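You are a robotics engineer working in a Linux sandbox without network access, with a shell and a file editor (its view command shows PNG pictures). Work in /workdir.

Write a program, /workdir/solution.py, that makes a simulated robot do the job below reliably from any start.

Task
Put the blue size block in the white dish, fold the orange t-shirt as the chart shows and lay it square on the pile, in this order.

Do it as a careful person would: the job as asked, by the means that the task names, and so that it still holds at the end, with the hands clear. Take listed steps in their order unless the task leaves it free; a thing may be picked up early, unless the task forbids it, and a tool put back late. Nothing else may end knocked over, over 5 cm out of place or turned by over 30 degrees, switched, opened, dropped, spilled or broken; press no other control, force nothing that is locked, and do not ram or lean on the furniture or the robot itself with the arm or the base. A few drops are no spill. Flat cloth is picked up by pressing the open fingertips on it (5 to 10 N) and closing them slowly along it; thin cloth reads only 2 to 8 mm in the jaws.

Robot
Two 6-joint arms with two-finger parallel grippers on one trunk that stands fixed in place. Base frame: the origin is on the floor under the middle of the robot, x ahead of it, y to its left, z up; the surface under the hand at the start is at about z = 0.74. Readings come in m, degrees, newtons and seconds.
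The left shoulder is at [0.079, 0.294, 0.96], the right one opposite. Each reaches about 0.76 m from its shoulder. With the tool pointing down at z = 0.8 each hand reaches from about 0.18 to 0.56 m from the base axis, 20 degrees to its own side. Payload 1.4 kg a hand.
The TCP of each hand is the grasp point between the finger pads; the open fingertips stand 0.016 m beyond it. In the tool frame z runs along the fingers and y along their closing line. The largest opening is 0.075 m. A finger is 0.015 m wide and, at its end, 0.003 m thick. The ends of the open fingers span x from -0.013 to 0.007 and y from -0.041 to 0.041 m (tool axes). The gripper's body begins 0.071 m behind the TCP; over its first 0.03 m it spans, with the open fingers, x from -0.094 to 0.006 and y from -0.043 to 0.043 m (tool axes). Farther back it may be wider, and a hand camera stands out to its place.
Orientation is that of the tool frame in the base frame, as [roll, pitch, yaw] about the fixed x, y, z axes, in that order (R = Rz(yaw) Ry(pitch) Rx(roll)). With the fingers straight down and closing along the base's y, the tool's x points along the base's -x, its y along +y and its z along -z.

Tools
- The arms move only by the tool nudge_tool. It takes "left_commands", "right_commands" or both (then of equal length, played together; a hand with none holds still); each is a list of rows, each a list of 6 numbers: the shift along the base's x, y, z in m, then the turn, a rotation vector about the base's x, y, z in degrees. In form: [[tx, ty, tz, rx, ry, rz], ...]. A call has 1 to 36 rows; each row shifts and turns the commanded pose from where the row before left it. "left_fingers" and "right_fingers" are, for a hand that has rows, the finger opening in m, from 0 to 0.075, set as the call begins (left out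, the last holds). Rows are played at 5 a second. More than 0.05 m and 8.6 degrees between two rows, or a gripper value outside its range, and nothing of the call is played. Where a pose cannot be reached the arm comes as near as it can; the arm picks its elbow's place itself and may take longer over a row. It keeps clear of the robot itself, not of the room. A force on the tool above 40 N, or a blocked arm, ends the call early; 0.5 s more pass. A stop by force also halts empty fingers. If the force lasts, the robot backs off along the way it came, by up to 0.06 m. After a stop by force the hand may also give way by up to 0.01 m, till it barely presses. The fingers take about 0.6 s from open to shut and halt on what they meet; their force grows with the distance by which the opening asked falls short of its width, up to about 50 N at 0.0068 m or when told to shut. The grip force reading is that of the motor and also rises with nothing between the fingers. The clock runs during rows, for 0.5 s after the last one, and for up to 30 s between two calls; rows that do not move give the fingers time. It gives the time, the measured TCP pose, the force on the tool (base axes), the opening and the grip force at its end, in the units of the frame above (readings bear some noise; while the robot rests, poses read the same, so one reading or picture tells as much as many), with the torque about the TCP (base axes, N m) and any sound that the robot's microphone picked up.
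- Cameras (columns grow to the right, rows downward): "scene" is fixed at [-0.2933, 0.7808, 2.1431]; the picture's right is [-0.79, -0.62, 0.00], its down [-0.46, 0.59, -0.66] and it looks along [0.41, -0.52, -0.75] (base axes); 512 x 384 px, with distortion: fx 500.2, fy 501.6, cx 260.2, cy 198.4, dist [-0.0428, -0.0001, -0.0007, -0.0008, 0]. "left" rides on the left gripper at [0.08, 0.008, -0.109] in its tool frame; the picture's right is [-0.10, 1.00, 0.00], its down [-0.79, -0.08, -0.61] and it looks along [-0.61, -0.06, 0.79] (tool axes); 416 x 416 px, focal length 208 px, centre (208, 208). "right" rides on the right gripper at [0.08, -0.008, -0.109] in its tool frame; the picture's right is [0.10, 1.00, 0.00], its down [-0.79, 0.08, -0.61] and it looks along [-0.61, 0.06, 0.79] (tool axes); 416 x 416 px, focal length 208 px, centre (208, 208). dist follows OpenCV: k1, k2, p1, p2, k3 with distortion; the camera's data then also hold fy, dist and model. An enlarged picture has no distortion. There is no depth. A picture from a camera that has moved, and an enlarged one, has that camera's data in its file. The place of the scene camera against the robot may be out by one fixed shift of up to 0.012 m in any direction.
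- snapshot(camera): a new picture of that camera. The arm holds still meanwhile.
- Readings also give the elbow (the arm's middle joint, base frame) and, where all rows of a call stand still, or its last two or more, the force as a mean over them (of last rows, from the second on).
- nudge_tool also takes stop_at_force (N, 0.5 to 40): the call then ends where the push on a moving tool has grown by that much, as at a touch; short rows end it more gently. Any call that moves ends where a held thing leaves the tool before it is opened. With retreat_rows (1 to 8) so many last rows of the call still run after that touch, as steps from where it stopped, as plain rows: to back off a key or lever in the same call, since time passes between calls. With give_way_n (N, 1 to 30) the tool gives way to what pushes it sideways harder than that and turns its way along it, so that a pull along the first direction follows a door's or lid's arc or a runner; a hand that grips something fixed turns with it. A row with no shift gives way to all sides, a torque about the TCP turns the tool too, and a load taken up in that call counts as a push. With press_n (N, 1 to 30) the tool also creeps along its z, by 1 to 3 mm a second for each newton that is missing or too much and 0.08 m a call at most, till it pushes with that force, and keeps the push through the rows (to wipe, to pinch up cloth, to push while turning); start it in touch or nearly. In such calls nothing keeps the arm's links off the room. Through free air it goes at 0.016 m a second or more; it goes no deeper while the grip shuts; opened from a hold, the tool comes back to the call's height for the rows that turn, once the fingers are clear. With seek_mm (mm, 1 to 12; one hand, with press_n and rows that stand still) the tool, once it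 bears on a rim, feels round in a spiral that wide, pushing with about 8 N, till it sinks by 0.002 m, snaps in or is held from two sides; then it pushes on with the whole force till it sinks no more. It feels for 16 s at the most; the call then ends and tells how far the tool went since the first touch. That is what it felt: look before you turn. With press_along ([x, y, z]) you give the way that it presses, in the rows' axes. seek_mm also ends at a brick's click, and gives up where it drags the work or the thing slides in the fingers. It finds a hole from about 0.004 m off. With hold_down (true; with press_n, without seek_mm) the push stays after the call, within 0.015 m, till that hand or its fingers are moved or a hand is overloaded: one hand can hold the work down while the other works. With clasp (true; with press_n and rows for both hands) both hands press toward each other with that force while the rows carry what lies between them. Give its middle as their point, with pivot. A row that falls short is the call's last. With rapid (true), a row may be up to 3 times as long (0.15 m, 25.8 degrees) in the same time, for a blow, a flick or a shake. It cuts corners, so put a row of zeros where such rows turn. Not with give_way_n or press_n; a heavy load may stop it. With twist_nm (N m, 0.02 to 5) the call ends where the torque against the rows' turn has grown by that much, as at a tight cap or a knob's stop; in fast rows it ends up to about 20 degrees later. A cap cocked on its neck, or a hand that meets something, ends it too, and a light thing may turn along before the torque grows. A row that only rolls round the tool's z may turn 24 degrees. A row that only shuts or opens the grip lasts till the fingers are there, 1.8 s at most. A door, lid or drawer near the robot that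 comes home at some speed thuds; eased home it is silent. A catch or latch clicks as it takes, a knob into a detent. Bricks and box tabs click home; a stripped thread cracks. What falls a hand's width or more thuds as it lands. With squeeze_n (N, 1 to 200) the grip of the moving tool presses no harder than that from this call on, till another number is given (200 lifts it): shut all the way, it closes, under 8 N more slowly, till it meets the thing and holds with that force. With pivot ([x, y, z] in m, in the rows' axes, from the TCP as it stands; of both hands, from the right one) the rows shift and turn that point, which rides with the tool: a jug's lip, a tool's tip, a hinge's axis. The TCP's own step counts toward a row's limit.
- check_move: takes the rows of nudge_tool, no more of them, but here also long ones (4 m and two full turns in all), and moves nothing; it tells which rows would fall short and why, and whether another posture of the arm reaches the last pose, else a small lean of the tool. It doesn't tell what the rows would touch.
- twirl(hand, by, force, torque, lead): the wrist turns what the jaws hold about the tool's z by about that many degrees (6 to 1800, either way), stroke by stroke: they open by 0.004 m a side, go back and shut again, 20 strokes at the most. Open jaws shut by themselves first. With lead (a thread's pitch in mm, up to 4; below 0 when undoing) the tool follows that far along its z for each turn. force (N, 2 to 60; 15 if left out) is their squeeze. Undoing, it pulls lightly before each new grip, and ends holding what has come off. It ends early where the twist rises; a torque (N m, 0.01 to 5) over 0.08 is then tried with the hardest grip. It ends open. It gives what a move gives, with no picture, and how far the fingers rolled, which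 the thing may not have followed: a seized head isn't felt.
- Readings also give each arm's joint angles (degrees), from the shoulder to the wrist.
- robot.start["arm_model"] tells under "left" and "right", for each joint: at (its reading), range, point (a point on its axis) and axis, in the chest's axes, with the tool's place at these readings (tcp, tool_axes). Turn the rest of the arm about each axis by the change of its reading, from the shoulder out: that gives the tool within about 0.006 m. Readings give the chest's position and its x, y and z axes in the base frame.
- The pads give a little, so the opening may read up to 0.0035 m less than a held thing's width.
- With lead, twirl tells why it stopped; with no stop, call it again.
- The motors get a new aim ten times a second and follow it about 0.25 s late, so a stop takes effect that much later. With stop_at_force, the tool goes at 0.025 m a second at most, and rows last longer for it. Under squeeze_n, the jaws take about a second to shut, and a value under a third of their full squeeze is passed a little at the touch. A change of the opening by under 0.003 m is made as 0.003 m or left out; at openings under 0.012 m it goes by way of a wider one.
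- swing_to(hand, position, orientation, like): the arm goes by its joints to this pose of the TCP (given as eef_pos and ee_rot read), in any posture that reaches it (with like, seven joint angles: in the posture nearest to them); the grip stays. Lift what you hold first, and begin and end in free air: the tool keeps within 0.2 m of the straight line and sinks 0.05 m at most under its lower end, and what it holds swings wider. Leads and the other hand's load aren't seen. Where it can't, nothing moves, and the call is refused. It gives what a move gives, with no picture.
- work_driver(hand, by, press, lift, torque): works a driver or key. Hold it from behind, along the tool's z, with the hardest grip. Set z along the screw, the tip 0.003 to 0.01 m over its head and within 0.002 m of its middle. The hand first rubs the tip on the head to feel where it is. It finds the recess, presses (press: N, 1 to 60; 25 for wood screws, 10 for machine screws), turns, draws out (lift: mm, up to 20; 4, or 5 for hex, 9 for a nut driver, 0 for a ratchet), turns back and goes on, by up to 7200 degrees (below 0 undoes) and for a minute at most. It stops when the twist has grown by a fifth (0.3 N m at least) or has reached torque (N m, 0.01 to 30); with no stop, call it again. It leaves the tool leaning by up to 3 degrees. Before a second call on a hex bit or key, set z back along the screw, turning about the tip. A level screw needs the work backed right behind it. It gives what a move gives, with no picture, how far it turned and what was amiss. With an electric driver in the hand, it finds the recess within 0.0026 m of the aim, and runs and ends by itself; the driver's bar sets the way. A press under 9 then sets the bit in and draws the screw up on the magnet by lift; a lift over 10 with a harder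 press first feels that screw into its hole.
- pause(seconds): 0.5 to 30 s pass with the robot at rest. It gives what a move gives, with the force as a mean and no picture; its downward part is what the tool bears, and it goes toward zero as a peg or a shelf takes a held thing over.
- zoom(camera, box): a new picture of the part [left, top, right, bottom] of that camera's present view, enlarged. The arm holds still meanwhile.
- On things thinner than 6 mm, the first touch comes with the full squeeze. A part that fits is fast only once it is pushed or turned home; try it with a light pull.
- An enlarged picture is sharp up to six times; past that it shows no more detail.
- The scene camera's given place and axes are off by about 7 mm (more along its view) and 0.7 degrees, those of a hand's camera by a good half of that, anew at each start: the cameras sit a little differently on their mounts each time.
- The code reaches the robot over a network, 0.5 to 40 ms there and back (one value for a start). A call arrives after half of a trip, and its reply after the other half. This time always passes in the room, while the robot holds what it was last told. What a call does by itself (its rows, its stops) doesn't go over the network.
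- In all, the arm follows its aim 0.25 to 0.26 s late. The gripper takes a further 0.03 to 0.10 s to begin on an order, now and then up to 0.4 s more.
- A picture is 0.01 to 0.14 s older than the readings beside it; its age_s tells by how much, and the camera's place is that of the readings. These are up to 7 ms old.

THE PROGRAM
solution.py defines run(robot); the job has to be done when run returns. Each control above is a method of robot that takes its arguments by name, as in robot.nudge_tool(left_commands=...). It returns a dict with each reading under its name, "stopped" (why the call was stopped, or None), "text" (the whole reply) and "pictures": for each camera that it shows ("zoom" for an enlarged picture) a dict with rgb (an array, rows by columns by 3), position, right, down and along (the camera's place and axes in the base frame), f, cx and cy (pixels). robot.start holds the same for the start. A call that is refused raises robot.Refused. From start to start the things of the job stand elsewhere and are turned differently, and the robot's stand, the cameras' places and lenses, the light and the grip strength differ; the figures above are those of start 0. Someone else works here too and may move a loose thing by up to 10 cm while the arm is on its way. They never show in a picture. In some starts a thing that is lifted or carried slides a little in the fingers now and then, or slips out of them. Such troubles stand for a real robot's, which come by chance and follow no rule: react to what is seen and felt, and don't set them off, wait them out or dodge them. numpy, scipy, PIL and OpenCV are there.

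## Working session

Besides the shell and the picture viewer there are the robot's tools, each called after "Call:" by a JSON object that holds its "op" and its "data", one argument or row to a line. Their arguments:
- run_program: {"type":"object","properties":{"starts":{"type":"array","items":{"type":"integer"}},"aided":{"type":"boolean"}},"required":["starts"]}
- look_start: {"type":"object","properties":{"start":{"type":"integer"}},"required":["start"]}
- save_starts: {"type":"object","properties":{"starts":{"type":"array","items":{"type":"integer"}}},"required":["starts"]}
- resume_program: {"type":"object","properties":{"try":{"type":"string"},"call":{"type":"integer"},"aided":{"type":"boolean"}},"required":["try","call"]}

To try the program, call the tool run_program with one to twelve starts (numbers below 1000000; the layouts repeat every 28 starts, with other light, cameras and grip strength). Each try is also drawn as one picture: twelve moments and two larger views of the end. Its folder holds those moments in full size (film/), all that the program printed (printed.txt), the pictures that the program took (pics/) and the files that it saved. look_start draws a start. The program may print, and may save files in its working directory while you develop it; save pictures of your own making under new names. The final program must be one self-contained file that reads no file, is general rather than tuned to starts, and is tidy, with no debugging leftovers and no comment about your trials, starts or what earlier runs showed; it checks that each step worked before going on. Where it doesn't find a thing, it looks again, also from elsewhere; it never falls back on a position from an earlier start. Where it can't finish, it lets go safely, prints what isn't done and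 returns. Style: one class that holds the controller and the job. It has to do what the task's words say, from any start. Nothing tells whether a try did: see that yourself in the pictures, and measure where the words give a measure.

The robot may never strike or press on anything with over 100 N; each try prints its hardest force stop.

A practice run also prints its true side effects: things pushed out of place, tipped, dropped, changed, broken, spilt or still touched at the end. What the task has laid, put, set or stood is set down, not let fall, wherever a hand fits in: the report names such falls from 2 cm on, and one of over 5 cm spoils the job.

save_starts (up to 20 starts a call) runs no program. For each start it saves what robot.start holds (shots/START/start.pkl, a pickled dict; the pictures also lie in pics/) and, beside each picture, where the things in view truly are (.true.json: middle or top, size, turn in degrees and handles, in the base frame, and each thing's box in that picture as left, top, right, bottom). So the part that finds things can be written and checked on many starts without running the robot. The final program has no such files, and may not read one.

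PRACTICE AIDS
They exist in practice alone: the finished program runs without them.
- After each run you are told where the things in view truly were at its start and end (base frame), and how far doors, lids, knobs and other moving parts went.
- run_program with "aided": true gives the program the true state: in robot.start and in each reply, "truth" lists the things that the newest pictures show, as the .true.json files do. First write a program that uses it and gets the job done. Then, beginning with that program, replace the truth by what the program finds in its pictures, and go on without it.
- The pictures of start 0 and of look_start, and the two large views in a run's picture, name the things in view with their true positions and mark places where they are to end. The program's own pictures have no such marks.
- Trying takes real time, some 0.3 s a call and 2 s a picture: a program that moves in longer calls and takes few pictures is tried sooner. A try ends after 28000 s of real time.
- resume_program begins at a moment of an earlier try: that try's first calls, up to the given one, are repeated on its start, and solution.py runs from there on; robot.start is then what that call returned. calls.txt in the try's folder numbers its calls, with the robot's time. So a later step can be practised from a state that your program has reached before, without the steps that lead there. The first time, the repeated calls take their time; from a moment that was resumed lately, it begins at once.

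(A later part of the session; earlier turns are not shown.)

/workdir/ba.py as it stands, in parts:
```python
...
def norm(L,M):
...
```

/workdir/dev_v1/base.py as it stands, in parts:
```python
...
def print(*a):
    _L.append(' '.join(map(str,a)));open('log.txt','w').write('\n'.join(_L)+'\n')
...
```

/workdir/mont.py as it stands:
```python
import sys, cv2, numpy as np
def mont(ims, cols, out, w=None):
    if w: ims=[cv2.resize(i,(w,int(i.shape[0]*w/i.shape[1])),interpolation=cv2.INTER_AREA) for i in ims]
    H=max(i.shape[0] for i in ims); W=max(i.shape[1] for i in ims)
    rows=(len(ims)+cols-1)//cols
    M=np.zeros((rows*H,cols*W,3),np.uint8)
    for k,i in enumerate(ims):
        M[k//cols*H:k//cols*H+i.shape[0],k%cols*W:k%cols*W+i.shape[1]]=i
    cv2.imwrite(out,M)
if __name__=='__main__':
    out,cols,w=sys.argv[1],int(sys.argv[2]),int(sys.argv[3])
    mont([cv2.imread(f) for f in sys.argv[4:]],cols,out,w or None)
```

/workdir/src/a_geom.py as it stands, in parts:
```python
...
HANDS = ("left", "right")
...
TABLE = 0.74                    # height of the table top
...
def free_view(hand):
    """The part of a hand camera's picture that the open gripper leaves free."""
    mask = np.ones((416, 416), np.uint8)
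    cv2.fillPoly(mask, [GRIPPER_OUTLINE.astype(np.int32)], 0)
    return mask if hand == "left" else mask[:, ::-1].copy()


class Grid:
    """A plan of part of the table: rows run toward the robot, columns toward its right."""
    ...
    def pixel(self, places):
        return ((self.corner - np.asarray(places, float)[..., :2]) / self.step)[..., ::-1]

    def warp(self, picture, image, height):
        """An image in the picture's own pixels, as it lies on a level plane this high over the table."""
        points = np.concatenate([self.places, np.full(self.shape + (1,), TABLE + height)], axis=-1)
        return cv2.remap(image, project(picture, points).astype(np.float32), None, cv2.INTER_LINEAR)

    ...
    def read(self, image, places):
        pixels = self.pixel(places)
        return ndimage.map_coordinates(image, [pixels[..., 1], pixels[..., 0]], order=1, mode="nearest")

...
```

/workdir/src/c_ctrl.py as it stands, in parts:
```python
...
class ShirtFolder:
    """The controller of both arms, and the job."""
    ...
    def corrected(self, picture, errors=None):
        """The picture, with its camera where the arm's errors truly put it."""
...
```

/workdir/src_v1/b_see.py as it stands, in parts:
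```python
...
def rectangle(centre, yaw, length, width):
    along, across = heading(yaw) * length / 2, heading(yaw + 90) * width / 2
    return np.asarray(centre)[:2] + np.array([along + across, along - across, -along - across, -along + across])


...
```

```bash
cd /workdir && cat dev_v1/common.py dev_v1/e6.py; cat top.py zoomtop.py raw.py fake.py dry.py emb.py
```

```text
class Com(Dev):
    def pinch_pose(s,hand,xy,yaw,h=0.0):
        yaw=outward(hand,xy)+wrap(yaw-outward(hand,xy),180)
        lean=s.least_lean(hand,at(xy,0.008+h),pointing(yaw),yaw)
        if lean is None or lean>42: s.say('too far',hand,xy,lean); lean=42
        return pointing(yaw,lean)
    def pinch(s,op=0.04,depth=0.007,base=0.0,R=None,**g):
        R=R or {h:s.pinch_pose(h,*v,base) for h,v in g.items()}
        def lv(z): return {h:(at(g[h][0],z+base),R[h]) for h in g}
        s.move((lv(0.08),0.25),(lv(0.036),0.15),(lv(0.017-depth),0.03),fingers={h:op for h in g})
        def adj(h):
            p=s.true_pose(h)[0];return (np.r_[s.aim[h][0][:2],max(p[2]-depth,s.aim[h][0][2])],R[h])
        s.move(({h:adj(h) for h in g},0.05),fingers={h:0 for h in g},rest=2)
    def mask(s,P,h=0.004):
        g=Grid((0.1,0.85),(-0.3,0.7),0.002);m=plan_view(P,g,h)>0.5
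        t=s.robot.truth['pile'];m&=~g.fill(rectangle(t['centre'],t['yaw'],0.228,0.27))
        m&=g.places[...,0]<s.edge+0.5
        return g,largest_patch(ndimage.binary_opening(m,np.ones((5,5))))
    def view(s,x,y,span=0.14):
        P=s.look(left=(at((x-0.19,y-span*0.3),0.31),pointing(0)),right=(at((0.25,-0.28),0.26),pointing(30)))[:1]
        P+=s.look(left=(at((x+0.0,y),0.30),pointing(0)))
        P+=s.look(left=(at((x-0.10,y+span),0.31),pointing(0)))
        s.scene();return P
    def setup(s):
        s.tag='survey';P=s.survey();s.say('cal',s.calibrate(P))
        s.say('ERR',{h:s.errors[h].round(5).tolist() for h in HANDS})
        s.layout()
    def layout(s):
        T=s.robot.truth;pc=np.array(T['pile']['centre']);s.edge=float(np.round((pc[0]-0.19-0.02)/0.05)*0.05+0.02)
        s.ye=rectangle(pc,T['pile']['yaw'],0.215,0.244)[:,1].max();s.say('edge',s.edge,'ye',s.ye)
    def diagonal(s):
        T=s.robot.truth;edge,ye=s.edge,s.ye
        C=s.corners();c=np.array(T['orange t-shirt']['centre'])
        s.tag='S1';u=unit((c-C[3])[:2])
        s.move(({'right':(at((0.25,-0.28),0.26),pointing(30))},0.25))
        s.pinch(left=(C[3,:2]+0.022*u+0.012*np.array([u[1],-u[0]]),bearing(u)),op=0.035)
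        x0=max(0.38,edge+0.14);y0=max(ye-0.05,-0.08);R=pointing(0)
        s.tag='hang'
        def L(dy,h,v=0.25): return ({'left':(at((x0,y0+dy),h),R)},v)
        s.move(({'left':(at(s.aim['left'][0],0.15),R)},0.25),L(0.1,0.55),L(0,0.61),rest=2)
        s.tag='tip'
        s.move(L(0.10,0.53),L(0.22,0.48),L(0.36,0.38),({**L(0.56,0.2)[0],'right':(at((x0-0.02,y0+0.10),0.22),pointing(60,30))},0.25),rest=1)
        P=[s.snap('right')];s.scene()
        g,m=s.mask(P);o=g.outline(m);pl=s.true_pose('left')[0][:2];d=np.linalg.norm(o-pl,axis=1);tip=o[d>d.max()-0.005].mean(0)
        near=g.places[m&(np.linalg.norm(g.places-tip,axis=-1)<0.06)];u=unit(near.mean(0)-tip)
        s.say('tip',tip,bearing(u));s.pinch(right=(tip+0.022*u,outward('right',tip)),op=0.035)
        s.tag='stretch'
        def both(p,az,w,h): return {'right':(at(p,h),pointing(50)),'left':(at(np.array(p)+w*heading(az),h),pointing(az-70))}
        xs=max(edge-0.01,0.22);p0=np.array([max(xs-0.03,0.22),ye+0.19]);p1=np.array([xs+0.11,ye+0.04])
        s.move((both((0.33,ye+0.1),88,0.42,0.28),0.25),(both((0.28,ye+0.12),88,0.53,0.38),0.2))
        w=np.linalg.norm(s.true_pose('left')[0]-s.true_pose('right')[0])-0.005;s.say('w',w)
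        s.scene()
        s.tag='lay'
        s.move((both(p0,88,w,0.35),0.2),rest=1)
        s.move(*[(both(p0+f*(p1-p0),88-40*f,w,h),0.25) for f,h in ((0.2,0.30),(0.5,0.22),(0.8,0.11),(1,0.04))])
        s.move((both(p1,48,w,0.16),0.25),fingers={'left':WIDE,'right':WIDE},wait=2)
        s.p1=p1;s.xs=xs
    def release(s,hands,shift=None,lift=0.09,op=0.04):
        legs=[]
        if shift is not None: legs.append(({h:(s.aim[h][0]+shift,s.aim[h][1]) for h in hands},0.1))
        sh=0 if shift is None else shift
        legs.append(({h:(s.aim[h][0]+sh+lift*UP,s.aim[h][1]) for h in hands},0.25))
        s.move(*legs,fingers={h:op for h in hands},wait=1)
    def grip(s,poses,op=0.035,depth=0.007,base=0.0):
        def lv(z): return {h:(at(p,z+base),R) for h,(p,R) in poses.items()}
        s.move((lv(0.08),0.25),(lv(0.034),0.15),(lv(0.017-depth),0.03),fingers={h:op for h in poses})
        def adj(h):
            p=s.true_pose(h)[0];return (np.r_[s.aim[h][0][:2],max(p[2]-depth,s.aim[h][0][2])],poses[h][1])
        s.move(({h:adj(h) for h in poses},0.05),fingers={h:0 for h in poses})
    def tool(s,hand,xy,yaw,least=0,toward=None,left=None):
        toward=yaw if toward is None else toward
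        lean=s.least_lean(hand,at(xy,0.008),pointing(yaw),toward,left and s.command_for('left',*left))
        if lean is None or lean>42: s.say('too far',hand,xy,yaw,lean); lean=42
        return pointing(yaw,max(lean,least),toward)
    def side(s,F,places,side,half=0.102,allow=0.0):
        uv=F.uv(places[places[:,0]>s.edge+0.012]);u=uv[:,0]*side;v=uv[:,1]
        k=np.argmax(u-0.7*v-9*(v>0.1));hem=np.array([u[k]-0.012,v[k]+0.018]);k=np.argmax(u+0.2*v-9*(v<0.2));sl=np.array([u[k]-0.022,v[k]])
        G={'right':hem,'left':sl};P={h:F.place(g*[side,1]) for h,g in G.items()}
        a=F.yaw-90
        if side<0: R={'right':s.tool('right',P['right'],a+90),'left':s.tool('left',P['left'],a-90)}
        else: R={'right':s.tool('right',P['right'],a+25,25),'left':s.tool('left',P['left'],a,25)}
        s.say('side',side,G,P)
        s.grip({h:(P[h],R[h]) for h in G})
        legs=[]
        for t in np.linspace(0,1,7)[1:]:
            goal={}
            for h,g in G.items():
                r=g[0]-half;uu=half+r*np.cos(np.pi*t)+allow*t
                goal[h]=(at(F.place([uu*side,g[1]]),0.018+0.012*t+0.7*r*np.sin(np.pi*t)),R[h])
            legs.append((goal,0.2))
        s.move(*legs)
        s.release(HANDS,shift=np.r_[-side*0.03*F.axes[0],0])
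    def half(s,F,L):
        a=F.yaw-90;G={'right':np.array([-0.088,0.018]),'left':np.array([0.088,0.018])};P={h:F.place(g) for h,g in G.items()}
        R={'right':s.tool('right',P['right'],a+90),'left':s.tool('left',P['left'],a-75)}
        s.grip({h:(P[h],R[h]) for h in G},op=0.045,depth=0.008,base=0.003)
        def both(F,v,z): return {h:(at(F.place([g[0],v]),z),R[h]) for h,g in G.items()}
        s.move((both(F,0.03,0.08),0.15),(both(F,0.0,0.2),0.15),rest=1)
        s.tag='halfup';Q=[s.snap('left'),s.snap('right')];s.scene()
        g=Grid((0.1,0.85),(-0.3,0.7),0.002);m=plan_view(Q[:1],g,0.004)>0.5;m=largest_patch(ndimage.binary_opening(m,np.ones((5,5))))
        uv=F.uv(g.places[m]);uv=uv[np.abs(uv[:,0])<0.12];vc=uv[:,1].max();s.say('collar at',vc,'truth',F.uv(s.corners()[4]))
        vc=F.uv(s.corners()[4])[1]+0.011
        vf=vc-0.248;land=vf+(L-0.248)-0.018-0.012
        s.tag='half'
        s.move((both(F,vf+0.3*(land-vf),0.18),0.15),(both(F,vf+0.75*(land-vf),0.11),0.15),(both(F,land,0.04),0.15))
        s.release(HANDS,shift=np.r_[0.0*F.axes[1],0])
    def zoom(s,point,size=0.12):
        p=s.robot.snapshot(camera='scene')['pictures']['scene'];c=project(p,point);r=size*p['f']/np.linalg.norm(np.array(p['position'])-point)
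        c=np.clip(c,[r*4/3,r],[511-r*4/3,383-r]);box=[int(c[0]-r*4/3),int(c[1]-r),int(c[0]+r*4/3),int(c[1]+r)]
        s.keep(dict(s.robot.zoom(camera='scene',box=box)['pictures']['zoom'],hand='zoom'))
        if 'orange t-shirt' in s.robot.truth: s.say('   ',s.tag,'truth',s.corners().round(3).tolist())
    def block(s):
        T=s.robot.truth;b=T['blue size block'];d=T['white dish'];B=np.array(b['centre'][:2]);D=np.array(d['centre'][:2])
        o=outward('right',D);ax=o+(d['yaw']-o)%180
        for yaw in np.linspace(ax,o,10):
            lean=s.least_lean('right',at(D,0.01),pointing(yaw),yaw)
            if lean is not None and lean<=30: break
        lean+=3;gy=outward('right',B)+wrap(b['yaw']-outward('right',B),180);s.say('block',yaw,lean,gy)
        G=pointing(gy,lean);E=pointing(yaw,lean)
        s.move(({'right':(at(B,0.13),G)},0.25),({'right':(at(B,0.063),G)},0.1),fingers={'right':WIDE},rest=1)
        s.move(fingers={'right':0.0},rest=3)
        s.move(({'right':(at(B,0.11),G)},0.15),({'right':(at(D,0.09),E)},0.2),({'right':(at(D,0.04),E)},0.15),({'right':(at(D,0.022),E)},0.03),rest=1)
        s.move(({'right':(at(D,0.12),E)},0.15),fingers={'right':0.05},wait=2)
class Exp(Com):
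    def go(s):
        s.setup();s.diagonal()
        var={0.22:0,0.17:1,0.27:2,0.12:3}[round(s.edge,2)];s.say('var',var)
        s.tag='laid';s.view(s.xs+0.2,s.ye+0.28)
        C=s.corners();a=unit((C[3]-C[1])[:2]);n=np.array([a[1],-a[0]])
        H=C[0,:2];hem=unit(C[1,:2]-H);side=heading(bearing(hem)+90)
        s.tag='H1'
        op,depth,p,yaw=[(0.02,0.002,H+0.012*hem+0.012*side,bearing(n)),(0.04,0.007,H+0.015*hem+0.015*side,bearing(n)),
                  (0.03,0.003,H+0.02*hem,bearing(hem)),(0.03,0.003,H+0.015*hem+0.012*side,bearing(n))][var]
        s.pinch(left=(p,yaw),op=op,depth=depth,base=0.003)
        R=s.aim['left'][1];d=(s.p1-p)@n;q=p+2*d*n;s.say('from',p,'to',q)
        s.tag='lift';s.move(({'left':(at(p+0.03*n,0.09),R),'right':(at(p+[0.03,-0.2],0.16),pointing(80,50))},0.15),rest=1);s.snap('right');s.scene()
        s.tag='over';s.move(({'right':(at((0.25,-0.25),0.26),pointing(30)),'left':(at(p+d*n,0.85*d),R)},0.2),({'left':(at(p+1.7*d*n,0.5*d),R)},0.2),({'left':(at(q,0.035),R)},0.2))
        s.move(({'left':(at(q,0.16),R)},0.25),fingers={'left':WIDE},wait=2)
        s.tag='flat';s.view(s.xs+0.24,s.ye+0.28)
import sys,pickle,glob,numpy as np,cv2
exec(open('/workdir/src/a_geom.py').read())
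from mont import mont
def mosaic(P,grid,h=0.004):
    acc=np.zeros(grid.shape+(3,));best=np.zeros(grid.shape)
    for p in P:
        if p['hand'] in('scene','zoom'): continue
        free=grid.warp(p,cv2.erode(free_view(p['hand']),np.ones((5,5),np.uint8),borderValue=0)*255,h)>250
        d=np.linalg.norm(np.concatenate([grid.places,np.full(grid.shape+(1,),TABLE)],-1)-p['position'],axis=-1)
        w=free*(p['position'][2]-TABLE)/d**3
        im=grid.warp(p,p['rgb'],h);m=w>best;acc[m]=im[m];best[m]=w[m]
    return acc.astype(np.uint8)
def draw(P,x=(0.1,0.8),y=(-0.2,0.62),step=0.002,label=''):
    g=Grid(x,y,step);im=np.ascontiguousarray(mosaic(P,g)[...,::-1])
    t=P[-1]['truth'].get('orange t-shirt')
    if t:
        for n,c in zip(['H1','H2','S2','S1','N'],t['own_corners']+[t['neck']]):
            u=tuple(g.pixel(np.array(c)).round().astype(int).tolist());cv2.circle(im,u,3,(255,0,0),-1);cv2.putText(im,n,u,0,0.4,(255,255,0),1)
    cv2.putText(im,label,(3,14),0,0.5,(0,255,0),1)
    return im
if __name__=='__main__':
    out,run,tag=sys.argv[1:4];cols=int(sys.argv[4]) if len(sys.argv)>4 else 4
    step=float(sys.argv[5]) if len(sys.argv)>5 else 0.002
    ims=[]
    for d in sorted(glob.glob(f'runs/{run}_start*') if 'start' not in run else glob.glob(f'runs/{run}')):
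        A=pickle.load(open(d+'/pics.pkl','rb'))
        for tg in tag.split(','):
            P=[p for p in A if p['tag']==tg]
            if P: ims.append(draw(P,step=step,label=d.split('/')[-1]+' '+tg))
    mont(ims,cols,out)
"""zoomtop.py out cols step x0,x1,y0,y1 run:tag[:height] ..."""
from top import *
out,cols,step=sys.argv[1],int(sys.argv[2]),float(sys.argv[3]);box=list(map(float,sys.argv[4].split(',')));ims=[]
exec(open('/workdir/src/b_see.py').read())
for a in sys.argv[5:]:
    r,tags,*h=a.split(':');h=float(h[0]) if h else 0.006
    for d in sorted(glob.glob(f'runs/{r}' if 'start' in r else f'runs/{r}_*')):
      A=pickle.load(open(d+'/pics.pkl','rb'))
      for tag in tags.split(','):
        P=[p for p in A if p['tag']==tag]
        if not P: continue
        T=P[-1]['truth'];t=T['orange t-shirt'];c=np.array(T['pile']['centre'] if h>0.03 else t['centre'])
        g=Grid((c[0]+box[0],c[0]+box[1]),(c[1]+box[2],c[1]+box[3]),step);im=np.ascontiguousarray(mosaic(P,g,h)[...,::-1])
        if h>0.03: cv2.polylines(im,[g.pixel(rectangle(c,T['pile']['yaw'],0.215,0.244)).round().astype(np.int32)],True,(0,255,0),1)
        for n,q in zip(['H1','H2','S2','S1','N'],t['own_corners']+[t['neck']]):
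            u=tuple(g.pixel(np.array(q)).round().astype(int).tolist());cv2.circle(im,u,2,(255,0,0),-1);cv2.putText(im,n,u,0,0.35,(255,255,0),1)
        cv2.putText(im,f"{d[5:]} {tag} top{t.get('top_z')}",(3,12),0,0.42,(0,160,0),1);ims.append(im)
mont(ims,cols,out)
import sys,pickle,glob,cv2,numpy as np
from mont import mont
out,run,tags,hands=sys.argv[1:5];cols=int(sys.argv[5]);w=int(sys.argv[6])
ims=[]
for r in run.split(','):
  for d in sorted(glob.glob(f'runs/{r}' if 'start' in r else f'runs/{r}_*')):
    for p in pickle.load(open(d+'/pics.pkl','rb')):
        if (tags=='*' or p['tag'] in tags.split(',')) and p['hand'] in hands.split(','):
            im=np.ascontiguousarray(p['rgb'][...,::-1]);cv2.putText(im,f"{d[5:]} {p['tag']} #{p['call']}",(3,14),0,0.5,(0,255,0),1);ims.append(im)
mont(ims,cols,out,w or None)
"""dry run of solution.py against a kinematic dummy"""
import pickle,sys,numpy as np,json,os
from scipy.spatial.transform import Rotation as Rot
sys.path.insert(0,'/workdir');import solution as S
def truth(st): return [t for c in('scene','left','right') for t in json.load(open(f'/workdir/shots/{st}/pics/000_{c}.true.json'))['things']]
class F:
    class Refused(Exception): pass
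    def __init__(s,st):
        s.start=pickle.load(open(f'/workdir/shots/{st}/start.pkl','rb'));s.t=0;s.cl=[];s.start['truth']=truth(st)
        s.r=dict(s.start,text='',stopped=None);s.P={h:(np.array(s.r[h+'_eef_pos']),Rot.from_euler('xyz',s.r[h+'_ee_rot'],degrees=True)) for h in S.HANDS}
    def nudge_tool(s,**k):
        s.r=dict(s.r);n=max(len(k.get(h+'_commands',[])) for h in S.HANDS);assert n<=36;c=b=j=9
        for i in range(n):
          for h in S.HANDS:
            p,R=s.P[h];r=k[h+'_commands'][i]
            assert np.linalg.norm(r[:3])<=0.05 and np.linalg.norm(r[3:])<=8.6,r
            s.P[h]=p+r[:3],Rot.from_rotvec(r[3:],degrees=True)*R
          Q={h:S.inverse_kinematics(h,s.P[h][0],s.P[h][1].as_matrix()) for h in S.HANDS};B=[S.ball_centres(h,Q[h][0]) for h in S.HANDS]
          c=min(c,(np.linalg.norm(B[0][:,None]-B[1],axis=-1)-S.RADII-S.RADII[:,None]).min())
          b=min(b,*[(S.box_distance(x,*box)-S.RADII)[:17].min() for x in B for box in S.TRUNK])
          j=min(j,*[min(Q[h][1].min(),0.17*(Q[h][0]-S.JOINT_RANGE[:,0]).min(),0.17*(S.JOINT_RANGE[:,1]-Q[h][0]).min()) for h in S.HANDS])
        for h in S.HANDS:
            p,R=s.P[h];s.r[h+'_eef_pos']=p.tolist();s.r[h+'_ee_rot']=R.as_euler('xyz',degrees=True).tolist()
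            q=np.degrees(Q[h][0]);s.r[h+'_joint angles']=[q[0],q[1],0,*q[2:]]
            if h+'_fingers' in k: s.r[h+'_finger_gap']=max(k[h+'_fingers'],0.003)
        s.cl.append((n,round(c*1000),round(b*1000),round(j*1000)))
        s.t+=n*.2+.5;s.r['time']=s.t;s.r['text']=f'CL n{n} {c*1000:.0f}/{b*1000:.0f}/{j*1000:.0f}';return s.r
    def snapshot(s,camera): return s.r
import sys,os,time;sys.path.insert(0,'/workdir')
from fake import *
os.chdir('/tmp');S.Dev.scene=S.Dev.mark=lambda s:None;S.Dev.snap=lambda s,h:None;S.Com.zoom=lambda *a:None
for st in map(int,sys.argv[1:]):
    f=F(st);d=S.Exp(f);d.layout();yf=np.clip(d.ye+0.04,0,0.065);d.corners=lambda:np.array([[0.42,yf+0.235]]*5);t=time.time()
    d.look(left=(S.at((0.32,0.39),0.31),S.pointing(0)),right=(S.at((0.25,-0.28),0.26),S.pointing(30)));f.cl=[]
    d.half(S.Frame([0.41,max(d.ye+0.04,0)],90),0.48)
    d.look(left=(S.at((0.32,0.39),0.31),S.pointing(0)),right=(S.at((0.25,-0.28),0.26),S.pointing(30)))
    d.transfer(S.Frame([0.41,yf],90),0.246);print(st,time.time()-t)
    import re
    for l in d.lines[2:-2]: print(re.sub(r' e\[.*?\] gap\S*|rt\d+ ','',l))
"""emb.py run:call ... : embed saved states into solution.py for resume_program"""
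import sys,pickle,base64
L=[]
for a in sys.argv[1:]:
    r,c=a.split(':');L.append(pickle.load(open(f'/workdir/runs/{r}/states.pkl','rb'))[int(c)])
s=open('/workdir/solution.py').read().replace("STATES=b''","STATES="+repr(base64.b64encode(pickle.dumps(L))))
open('/workdir/solution.py','w').write(s)
```

```bash
cd /workdir && cat > lib.py <<'EOF'
"""offline helpers: load survey pictures with calibrated poses"""
import sys,pickle,glob,numpy as np,cv2,json,os
for f in sorted(glob.glob('/workdir/src/[a-c]*.py')): exec(open(f).read())
from mont import mont
np.set_printoptions(precision=3,suppress=True,linewidth=200)
def load(d): return pickle.load(open(f'/workdir/runs/{d}/pics.pkl','rb'))
def mosaic(P,grid,h=0.004):
    acc=np.zeros(grid.shape+(3,));best=np.zeros(grid.shape)
    for p in P:
        if p['hand'] in('scene','zoom'): continue
        free=grid.warp(p,cv2.erode(free_view(p['hand']),np.ones((5,5),np.uint8),borderValue=0)*255,h)>250
        d=np.linalg.norm(np.concatenate([grid.places,np.full(grid.shape+(1,),TABLE)],-1)-p['position'],axis=-1)
        w=free*(p['position'][2]-TABLE)/d**3
        im=grid.warp(p,p['rgb'],h);m=w>best;acc[m]=im[m];best[m]=w[m]
    return np.ascontiguousarray(acc.astype(np.uint8)[...,::-1])
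def survey(d):
    A=load(d);P=[p for p in A if p['tag']=='survey' and p['hand'] in HANDS]
    later=[p for p in A if p['tag']!='survey'];E=later[0]['errors']
    c=ShirtFolder.__new__(ShirtFolder);c.errors=E
    return [c.corrected(p) for p in P],P[-1]['truth']
def poly(im,g,pts,col=(0,255,0),closed=True): cv2.polylines(im,[np.round(g.pixel(np.array(pts))*16).astype(np.int32)],closed,col,1,cv2.LINE_AA,4)
def dot(im,g,p,col=(255,0,0),name=''):
    u=tuple(g.pixel(np.array(p)).round().astype(int).tolist());cv2.circle(im,u,2,col,-1)
    if name: cv2.putText(im,name,u,0,0.35,col,1)
def label(im,t): cv2.putText(im,t,(3,13),0,0.45,(0,200,0),1)
SURVEYS=sorted(os.path.basename(d) for d in glob.glob('/workdir/runs/024_*')+glob.glob('/workdir/runs/008_*')+glob.glob('/workdir/runs/006_*') if os.path.isdir(d))
EOF
ls runs | tr '\n' ' '; cat > t2.py <<'EOF'
from lib import *
ims=[]
for d in SURVEYS:
    try: P,T=survey(d)
    except Exception as e: print(d,repr(e)); continue
    print(d,len(P),'given' in P[0],list(T))
    if d.startswith('024') and len(ims)<6:
        g=Grid((0.08,0.9),(-0.45,0.65),0.002);im=mosaic(P,g);label(im,d);ims.append(im)
mont(ims,3,'v/a.png')
EOF
python3 t2.py
```

```text
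002_start0 003_start6 004_start10 004_start15 004_start16 004_start6 005_start10 005_start15 005_start16 005_start3 005_start4 005_start6 005_start8 005_start9 006_start0 006_start10 006_start15 006_start16 006_start2 006_start4 006_start6 006_start9 007_start4 008_start0 008_start16 008_start2 008_start6 009_start2 010_start0 011_start2 012_start0 012_start4 012_start6 013_start2 014_start0 014_start2 014_start4 014_start6 015_start2 016_start2 017_start2 018_start0 018_start4 019_start2 020_start2 021_start2 022_start2 023_start2 024_start1 024_start11 024_start12 024_start13 024_start14 024_start17 024_start18 024_start19 024_start3 024_start5 024_start7 024_start8 006_start0 16 True ['blue size block', 'white dish_top', 'orange t-shirt', 'pile', 'pile0', 'white dish', 'folding chart', 'yellow cloth']
006_start10 16 True ['blue size block', 'white dish_top', 'orange t-shirt', 'pile', 'pile0', 'white dish', 'folding chart', 'yellow cloth']
006_start15 16 True ['blue size block', 'white dish_top', 'orange t-shirt', 'pile', 'pile0', 'white dish', 'yellow cloth', 'folding chart', 'orange dusting brush', 'red oil bottle']
006_start16 16 True ['blue size block', 'white dish_top', 'orange t-shirt', 'pile', 'pile0', 'white dish', 'folding chart', 'yellow cloth', 'orange dusting brush']
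006_start2 16 True ['blue size block', 'white dish_top', 'orange t-shirt', 'pile', 'pile0', 'white dish', 'yellow cloth']
006_start4 16 True ['blue size block', 'white dish_top', 'orange t-shirt', 'pile', 'pile0', 'white dish', 'folding chart', 'yellow cloth', 'orange dusting brush']
006_start6 16 True ['blue size block', 'white dish_top', 'orange t-shirt', 'pile', 'pile0', 'white dish', 'folding chart', 'yellow cloth']
006_start9 16 True ['blue size block', 'white dish_top', 'orange t-shirt', 'pile', 'pile0', 'white dish', 'folding chart', 'yellow cloth', 'orange dusting brush', 'red oil bottle']
008_start0 16 True ['blue size block', 'white dish_top', 'orange t-shirt', 'pile', 'pile0', 'white dish', 'folding chart', 'yellow cloth']
008_start16 16 True ['blue size block', 'white dish_top', 'orange t-shirt', 'pile', 'pile0', 'white dish', 'folding chart', 'yellow cloth', 'orange dusting brush']
008_start2 16 True ['blue size block', 'white dish_top', 'orange t-shirt', 'pile', 'pile0', 'white dish', 'yellow cloth']
008_start6 16 True ['blue size block', 'white dish_top', 'orange t-shirt', 'pile', 'pile0', 'white dish', 'folding chart', 'yellow cloth']
024_start1 16 True ['blue size block', 'white dish_top', 'orange t-shirt', 'pile', 'pile0', 'white dish', 'folding chart', 'yellow cloth']
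024_start11 16 True ['blue size block', 'white dish_top', 'orange t-shirt', 'pile', 'pile0', 'white dish', 'folding chart', 'yellow cloth', 'orange dusting brush']
024_start12 16 True ['blue size block', 'white dish_top', 'orange t-shirt', 'pile', 'pile0', 'white dish', 'folding chart', 'yellow cloth']
024_start13 16 True ['blue size block', 'white dish_top', 'orange t-shirt', 'pile', 'pile0', 'white dish', 'folding chart', 'yellow cloth', 'orange dusting brush', 'red oil bottle']
024_start14 16 True ['blue size block', 'white dish_top', 'orange t-shirt', 'pile', 'pile0', 'white dish', 'folding chart', 'yellow cloth', 'orange dusting brush']
024_start17 16 True ['blue size block', 'white dish_top', 'orange t-shirt', 'pile', 'pile0', 'white dish', 'folding chart', 'yellow cloth', 'orange dusting brush']
024_start18 16 True ['blue size block', 'white dish_top', 'orange t-shirt', 'pile', 'pile0', 'white dish', 'yellow cloth']
024_start19 16 True ['blue size block', 'white dish_top', 'orange t-shirt', 'pile', 'pile0', 'white dish', 'folding chart', 'yellow cloth', 'orange dusting brush']
024_start3 16 True ['blue size block', 'white dish_top', 'orange t-shirt', 'pile', 'pile0', 'white dish', 'folding chart', 'yellow cloth']
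024_start5 16 True ['blue size block', 'white dish_top', 'orange t-shirt', 'pile', 'pile0', 'white dish', 'folding chart', 'yellow cloth']
024_start7 16 True ['blue size block', 'white dish_top', 'orange t-shirt', 'pile', 'pile0', 'white dish', 'yellow cloth', 'folding chart', 'orange dusting brush', 'red oil bottle']
024_start8 16 True ['blue size block', 'white dish_top', 'orange t-shirt', 'pile', 'pile0', 'white dish', 'folding chart', 'yellow cloth', 'orange dusting brush']
```

View /workdir/v/a.png

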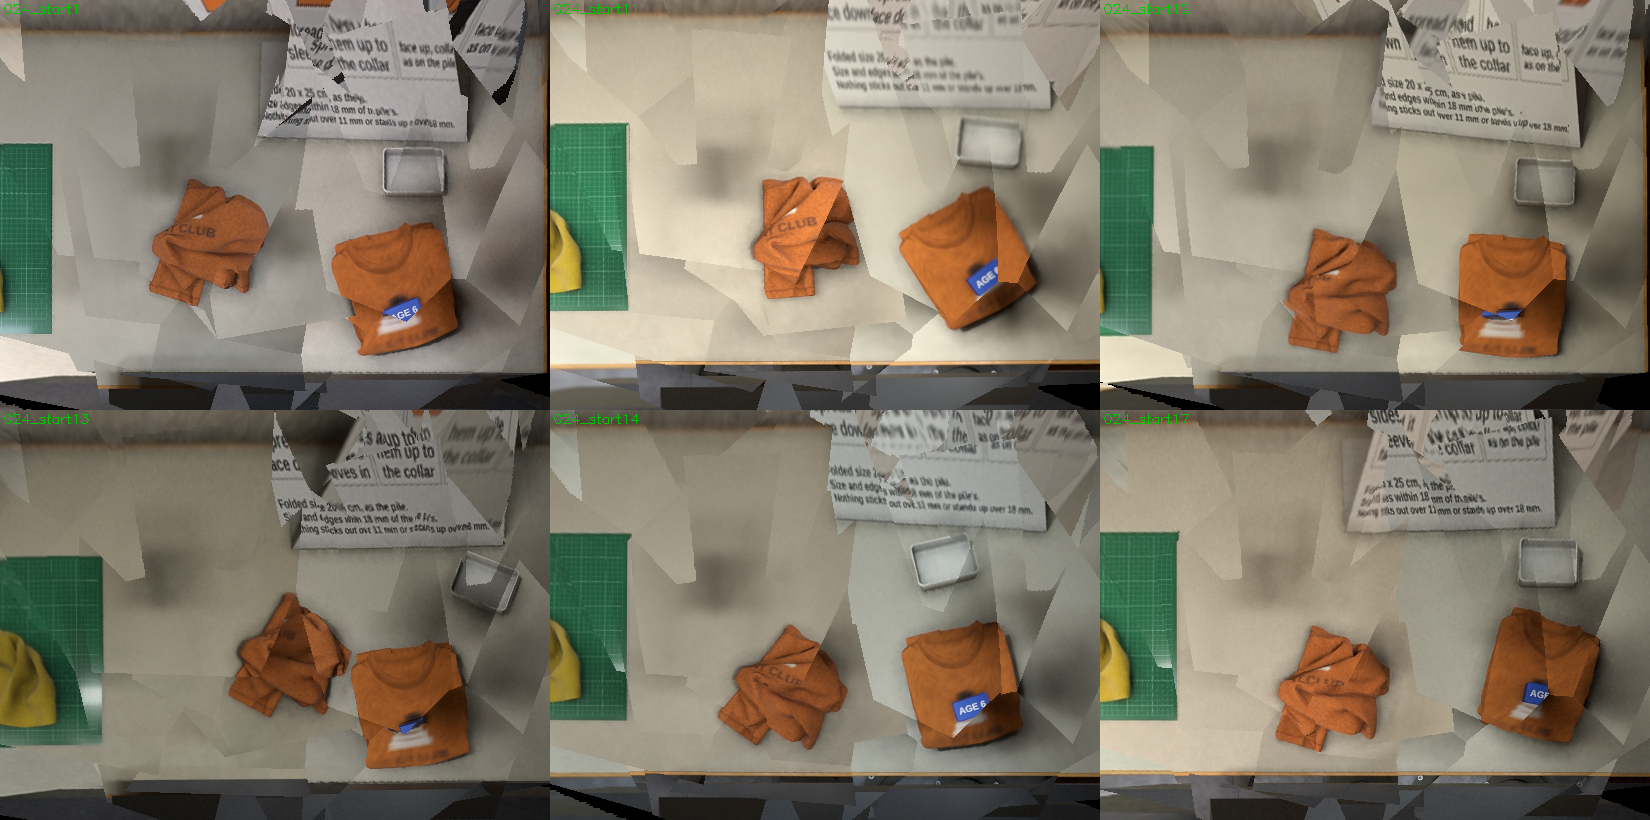

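```bash
cd /workdir && cat > t2.py <<'EOF'
from lib import *
def carve(P,g,h,measure):
    S=[]
    for p in P:
        free=cv2.erode(free_view(p['hand']),np.ones((7,7),np.uint8),borderValue=0)
        S.append(np.where(g.warp(p,free*255,h)>250,g.warp(p,measure(p),h),np.nan))
    return np.array(S)
ims=[]
for d in SURVEYS[12:20]:
    P,T=survey(d);t=T['pile'];c=t['centre'];print(d,t['centre'],t['yaw'],t['size'],T['pile0']['centre'],T['pile0']['yaw'])
    g=Grid((c[0]-.18,c[0]+.18),(c[1]-.18,c[1]+.18),0.001)
    S=carve(P,g,0.032,orangeness);m=np.nanmin(S,0)
    im=mosaic(P,g,0.04);cs=cv2.findContours((m>0.5).astype(np.uint8),cv2.RETR_LIST,1)[0];cv2.drawContours(im,cs,-1,(255,255,0),1)
    poly(im,g,rectangle(c,t['yaw'],0.215,0.244));label(im,d);ims.append(im)
mont(ims,4,'v/a.png')
print(T)
EOF
python3 t2.py
```

```text
024_start1 [0.322, -0.149, 0.771] -73.0 [0.215, 0.244, 0.021] [0.331, -0.136, 0.75] -76.0
024_start11 [0.378, -0.193, 0.771] -59.0 [0.215, 0.244, 0.021] [0.383, -0.184, 0.75] -61.0
024_start12 [0.31, -0.176, 0.771] -92.0 [0.215, 0.244, 0.021] [0.319, -0.175, 0.75] -95.0
024_start13 [0.308, -0.176, 0.771] -80.0 [0.215, 0.244, 0.021] [0.319, -0.164, 0.75] -83.0
024_start14 [0.351, -0.178, 0.771] -77.0 [0.215, 0.244, 0.021] [0.361, -0.165, 0.75] -80.0
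024_start17 [0.365, -0.229, 0.771] -106.0 [0.215, 0.244, 0.021] [0.375, -0.23, 0.75] -108.0
024_start18 [0.459, -0.064, 0.771] -106.0 [0.215, 0.244, 0.021] [0.469, -0.064, 0.75] -109.0
024_start19 [0.403, -0.232, 0.771] -77.0 [0.215, 0.244, 0.021] [0.413, -0.219, 0.75] -79.0
{'blue size block': {'name': 'blue size block', 'centre': [0.368, -0.236, 0.791], 'size': [0.06, 0.034, 0.02], 'yaw': -72.0, 'tilt': 0, 'foot_top_z': [0.781, 0.801]}, 'white dish_top': {'name': 'white dish', 'top': [0.637, -0.224, 0.744], 'size': [0.11, 0.076], 'yaw': -103.0}, 'orange t-shirt': {'name': 'orange t-shirt', 'centre': [0.492, 0.221, 0.762], 'corners': [[0.38, 0.174, 0.755], [0.509, 0.109, 0.747], [0.625, 0.241, 0.742], [0.419, 0.358, 0.744]], 'top_z': 0.807, 'own_corners': [[0.445, 0.229, 0.746], [0.465, 0.232, 0.741], [0.519, 0.146, 0.741], [0.432, 0.357, 0.743]], 'lies_open': 0.21, 'neck': [0.576, 0.252, 0.742]}, 'pile': {'name': 'folded orange t-shirt', 'centre': [0.403, -0.232, 0.771], 'size': [0.215, 0.244, 0.021], 'yaw': -77.0, 'tilt': 0, 'foot_top_z': [0.761, 0.781]}, 'pile0': {'name': 'folded orange t-shirt', 'centre': [0.413, -0.219, 0.75], 'size': [0.215, 0.244, 0.021], 'yaw': -79.0, 'tilt': 0, 'foot_top_z': [0.738, 0.762]}, 'white dish': {'name': 'white dish', 'centre': [0.637, -0.224, 0.751], 'size': [0.12, 0.085, 0.022], 'yaw': -103.0, 'tilt': 0, 'foot_top_z': [0.74, 0.762]}, 'folding chart': {'name': 'folding chart', 'centre': [0.808, -0.151, 0.873], 'size': [0.42, 0.193, 0.265], 'yaw': -91.0, 'tilt': 0, 'foot_top_z': [0.74, 1.005]}, 'yellow cloth': {'name': 'yellow cloth', 'centre': [0.478, 0.669, 0.757], 'corners': [[0.402, 0.752, 0.743], [0.377, 0.59, 0.755], [0.526, 0.634, 0.754], [0.558, 0.747, 0.743]], 'top_z': 0.787, 'own_corners': [[0.558, 0.747, 0.743], [0.541, 0.706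, 0.743], [0.386, 0.613, 0.743], [0.402, 0.752, 0.743]], 'lies_open': 0.35}, 'orange dusting brush': {'name': 'orange dusting brush', 'centre': [0.287, 0.785, 0.782], 'size': [0.024, 0.024, 0.085], 'yaw': -90.0, 'tilt': 0, 'foot_top_z': [0.74, 0.825]}}/workdir/t2.py:12: RuntimeWarning: All-NaN slice encountered
  S=carve(P,g,0.032,orangeness);m=np.nanmin(S,0)
```

View /workdir/v/a.png

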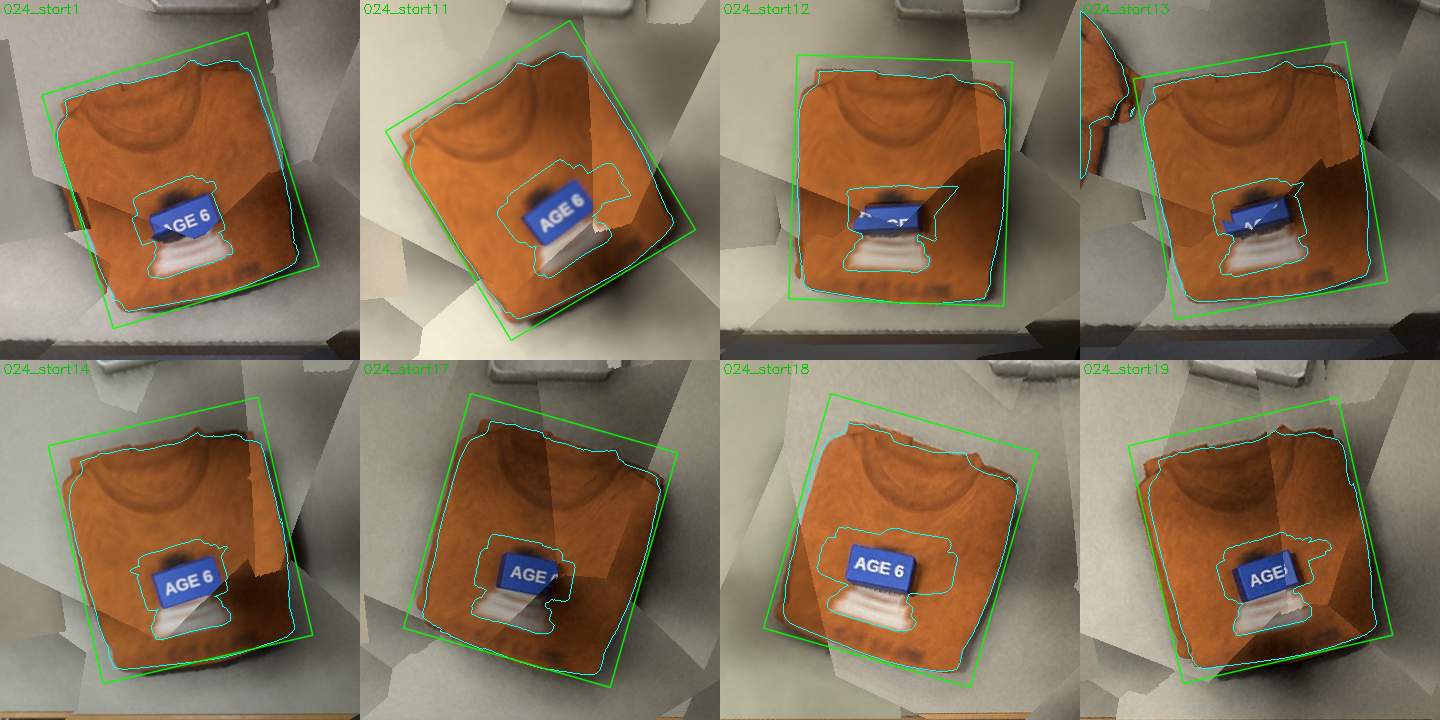

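```bash
cd /workdir && cat > t2.py <<'EOF'
from lib import *
import time
def layers(P,g,h,measure):
    S=[]
    for p in P:
        free=cv2.erode(free_view(p['hand']),np.ones((7,7),np.uint8),borderValue=0)
        S.append(np.where(g.warp(p,free*255,h)>250,g.warp(p,measure(p),h),np.nan))
    return np.array(S)
def grey(p): return np.log(cv2.GaussianBlur(p['rgb'].astype(np.float32).mean(2),(0,0),0.7)+12)
ims=[]
for d in SURVEYS[12:24]:
    P,T=survey(d);t=T['white dish'];c=t['centre']
    g=Grid((c[0]-.15,c[0]+.15),(c[1]-.2,c[1]+.2),0.0015)
    S=layers(P,g,0.021,grey)
    E=np.array([np.hypot(*np.gradient(s)) for s in S]);n=np.isfinite(E).sum(0)
    R=np.array([ndimage.gaussian_filter(s,1)-ndimage.gaussian_filter(s,2.5) for s in S])
    import warnings;warnings.simplefilter('ignore')
    e=np.nanmedian(R,0)
    im=cv2.cvtColor(np.clip(np.nan_to_num(e)*1500+128,0,255).astype(np.uint8),cv2.COLOR_GRAY2BGR)
    poly(im,g,rectangle(c,t['yaw'],0.14,0.105));label(im,f'{d} n{n[100,133]}');ims.append(im)
mont(ims,6,'v/a.png')
EOF
python3 t2.py
```

```text
(no output)
```

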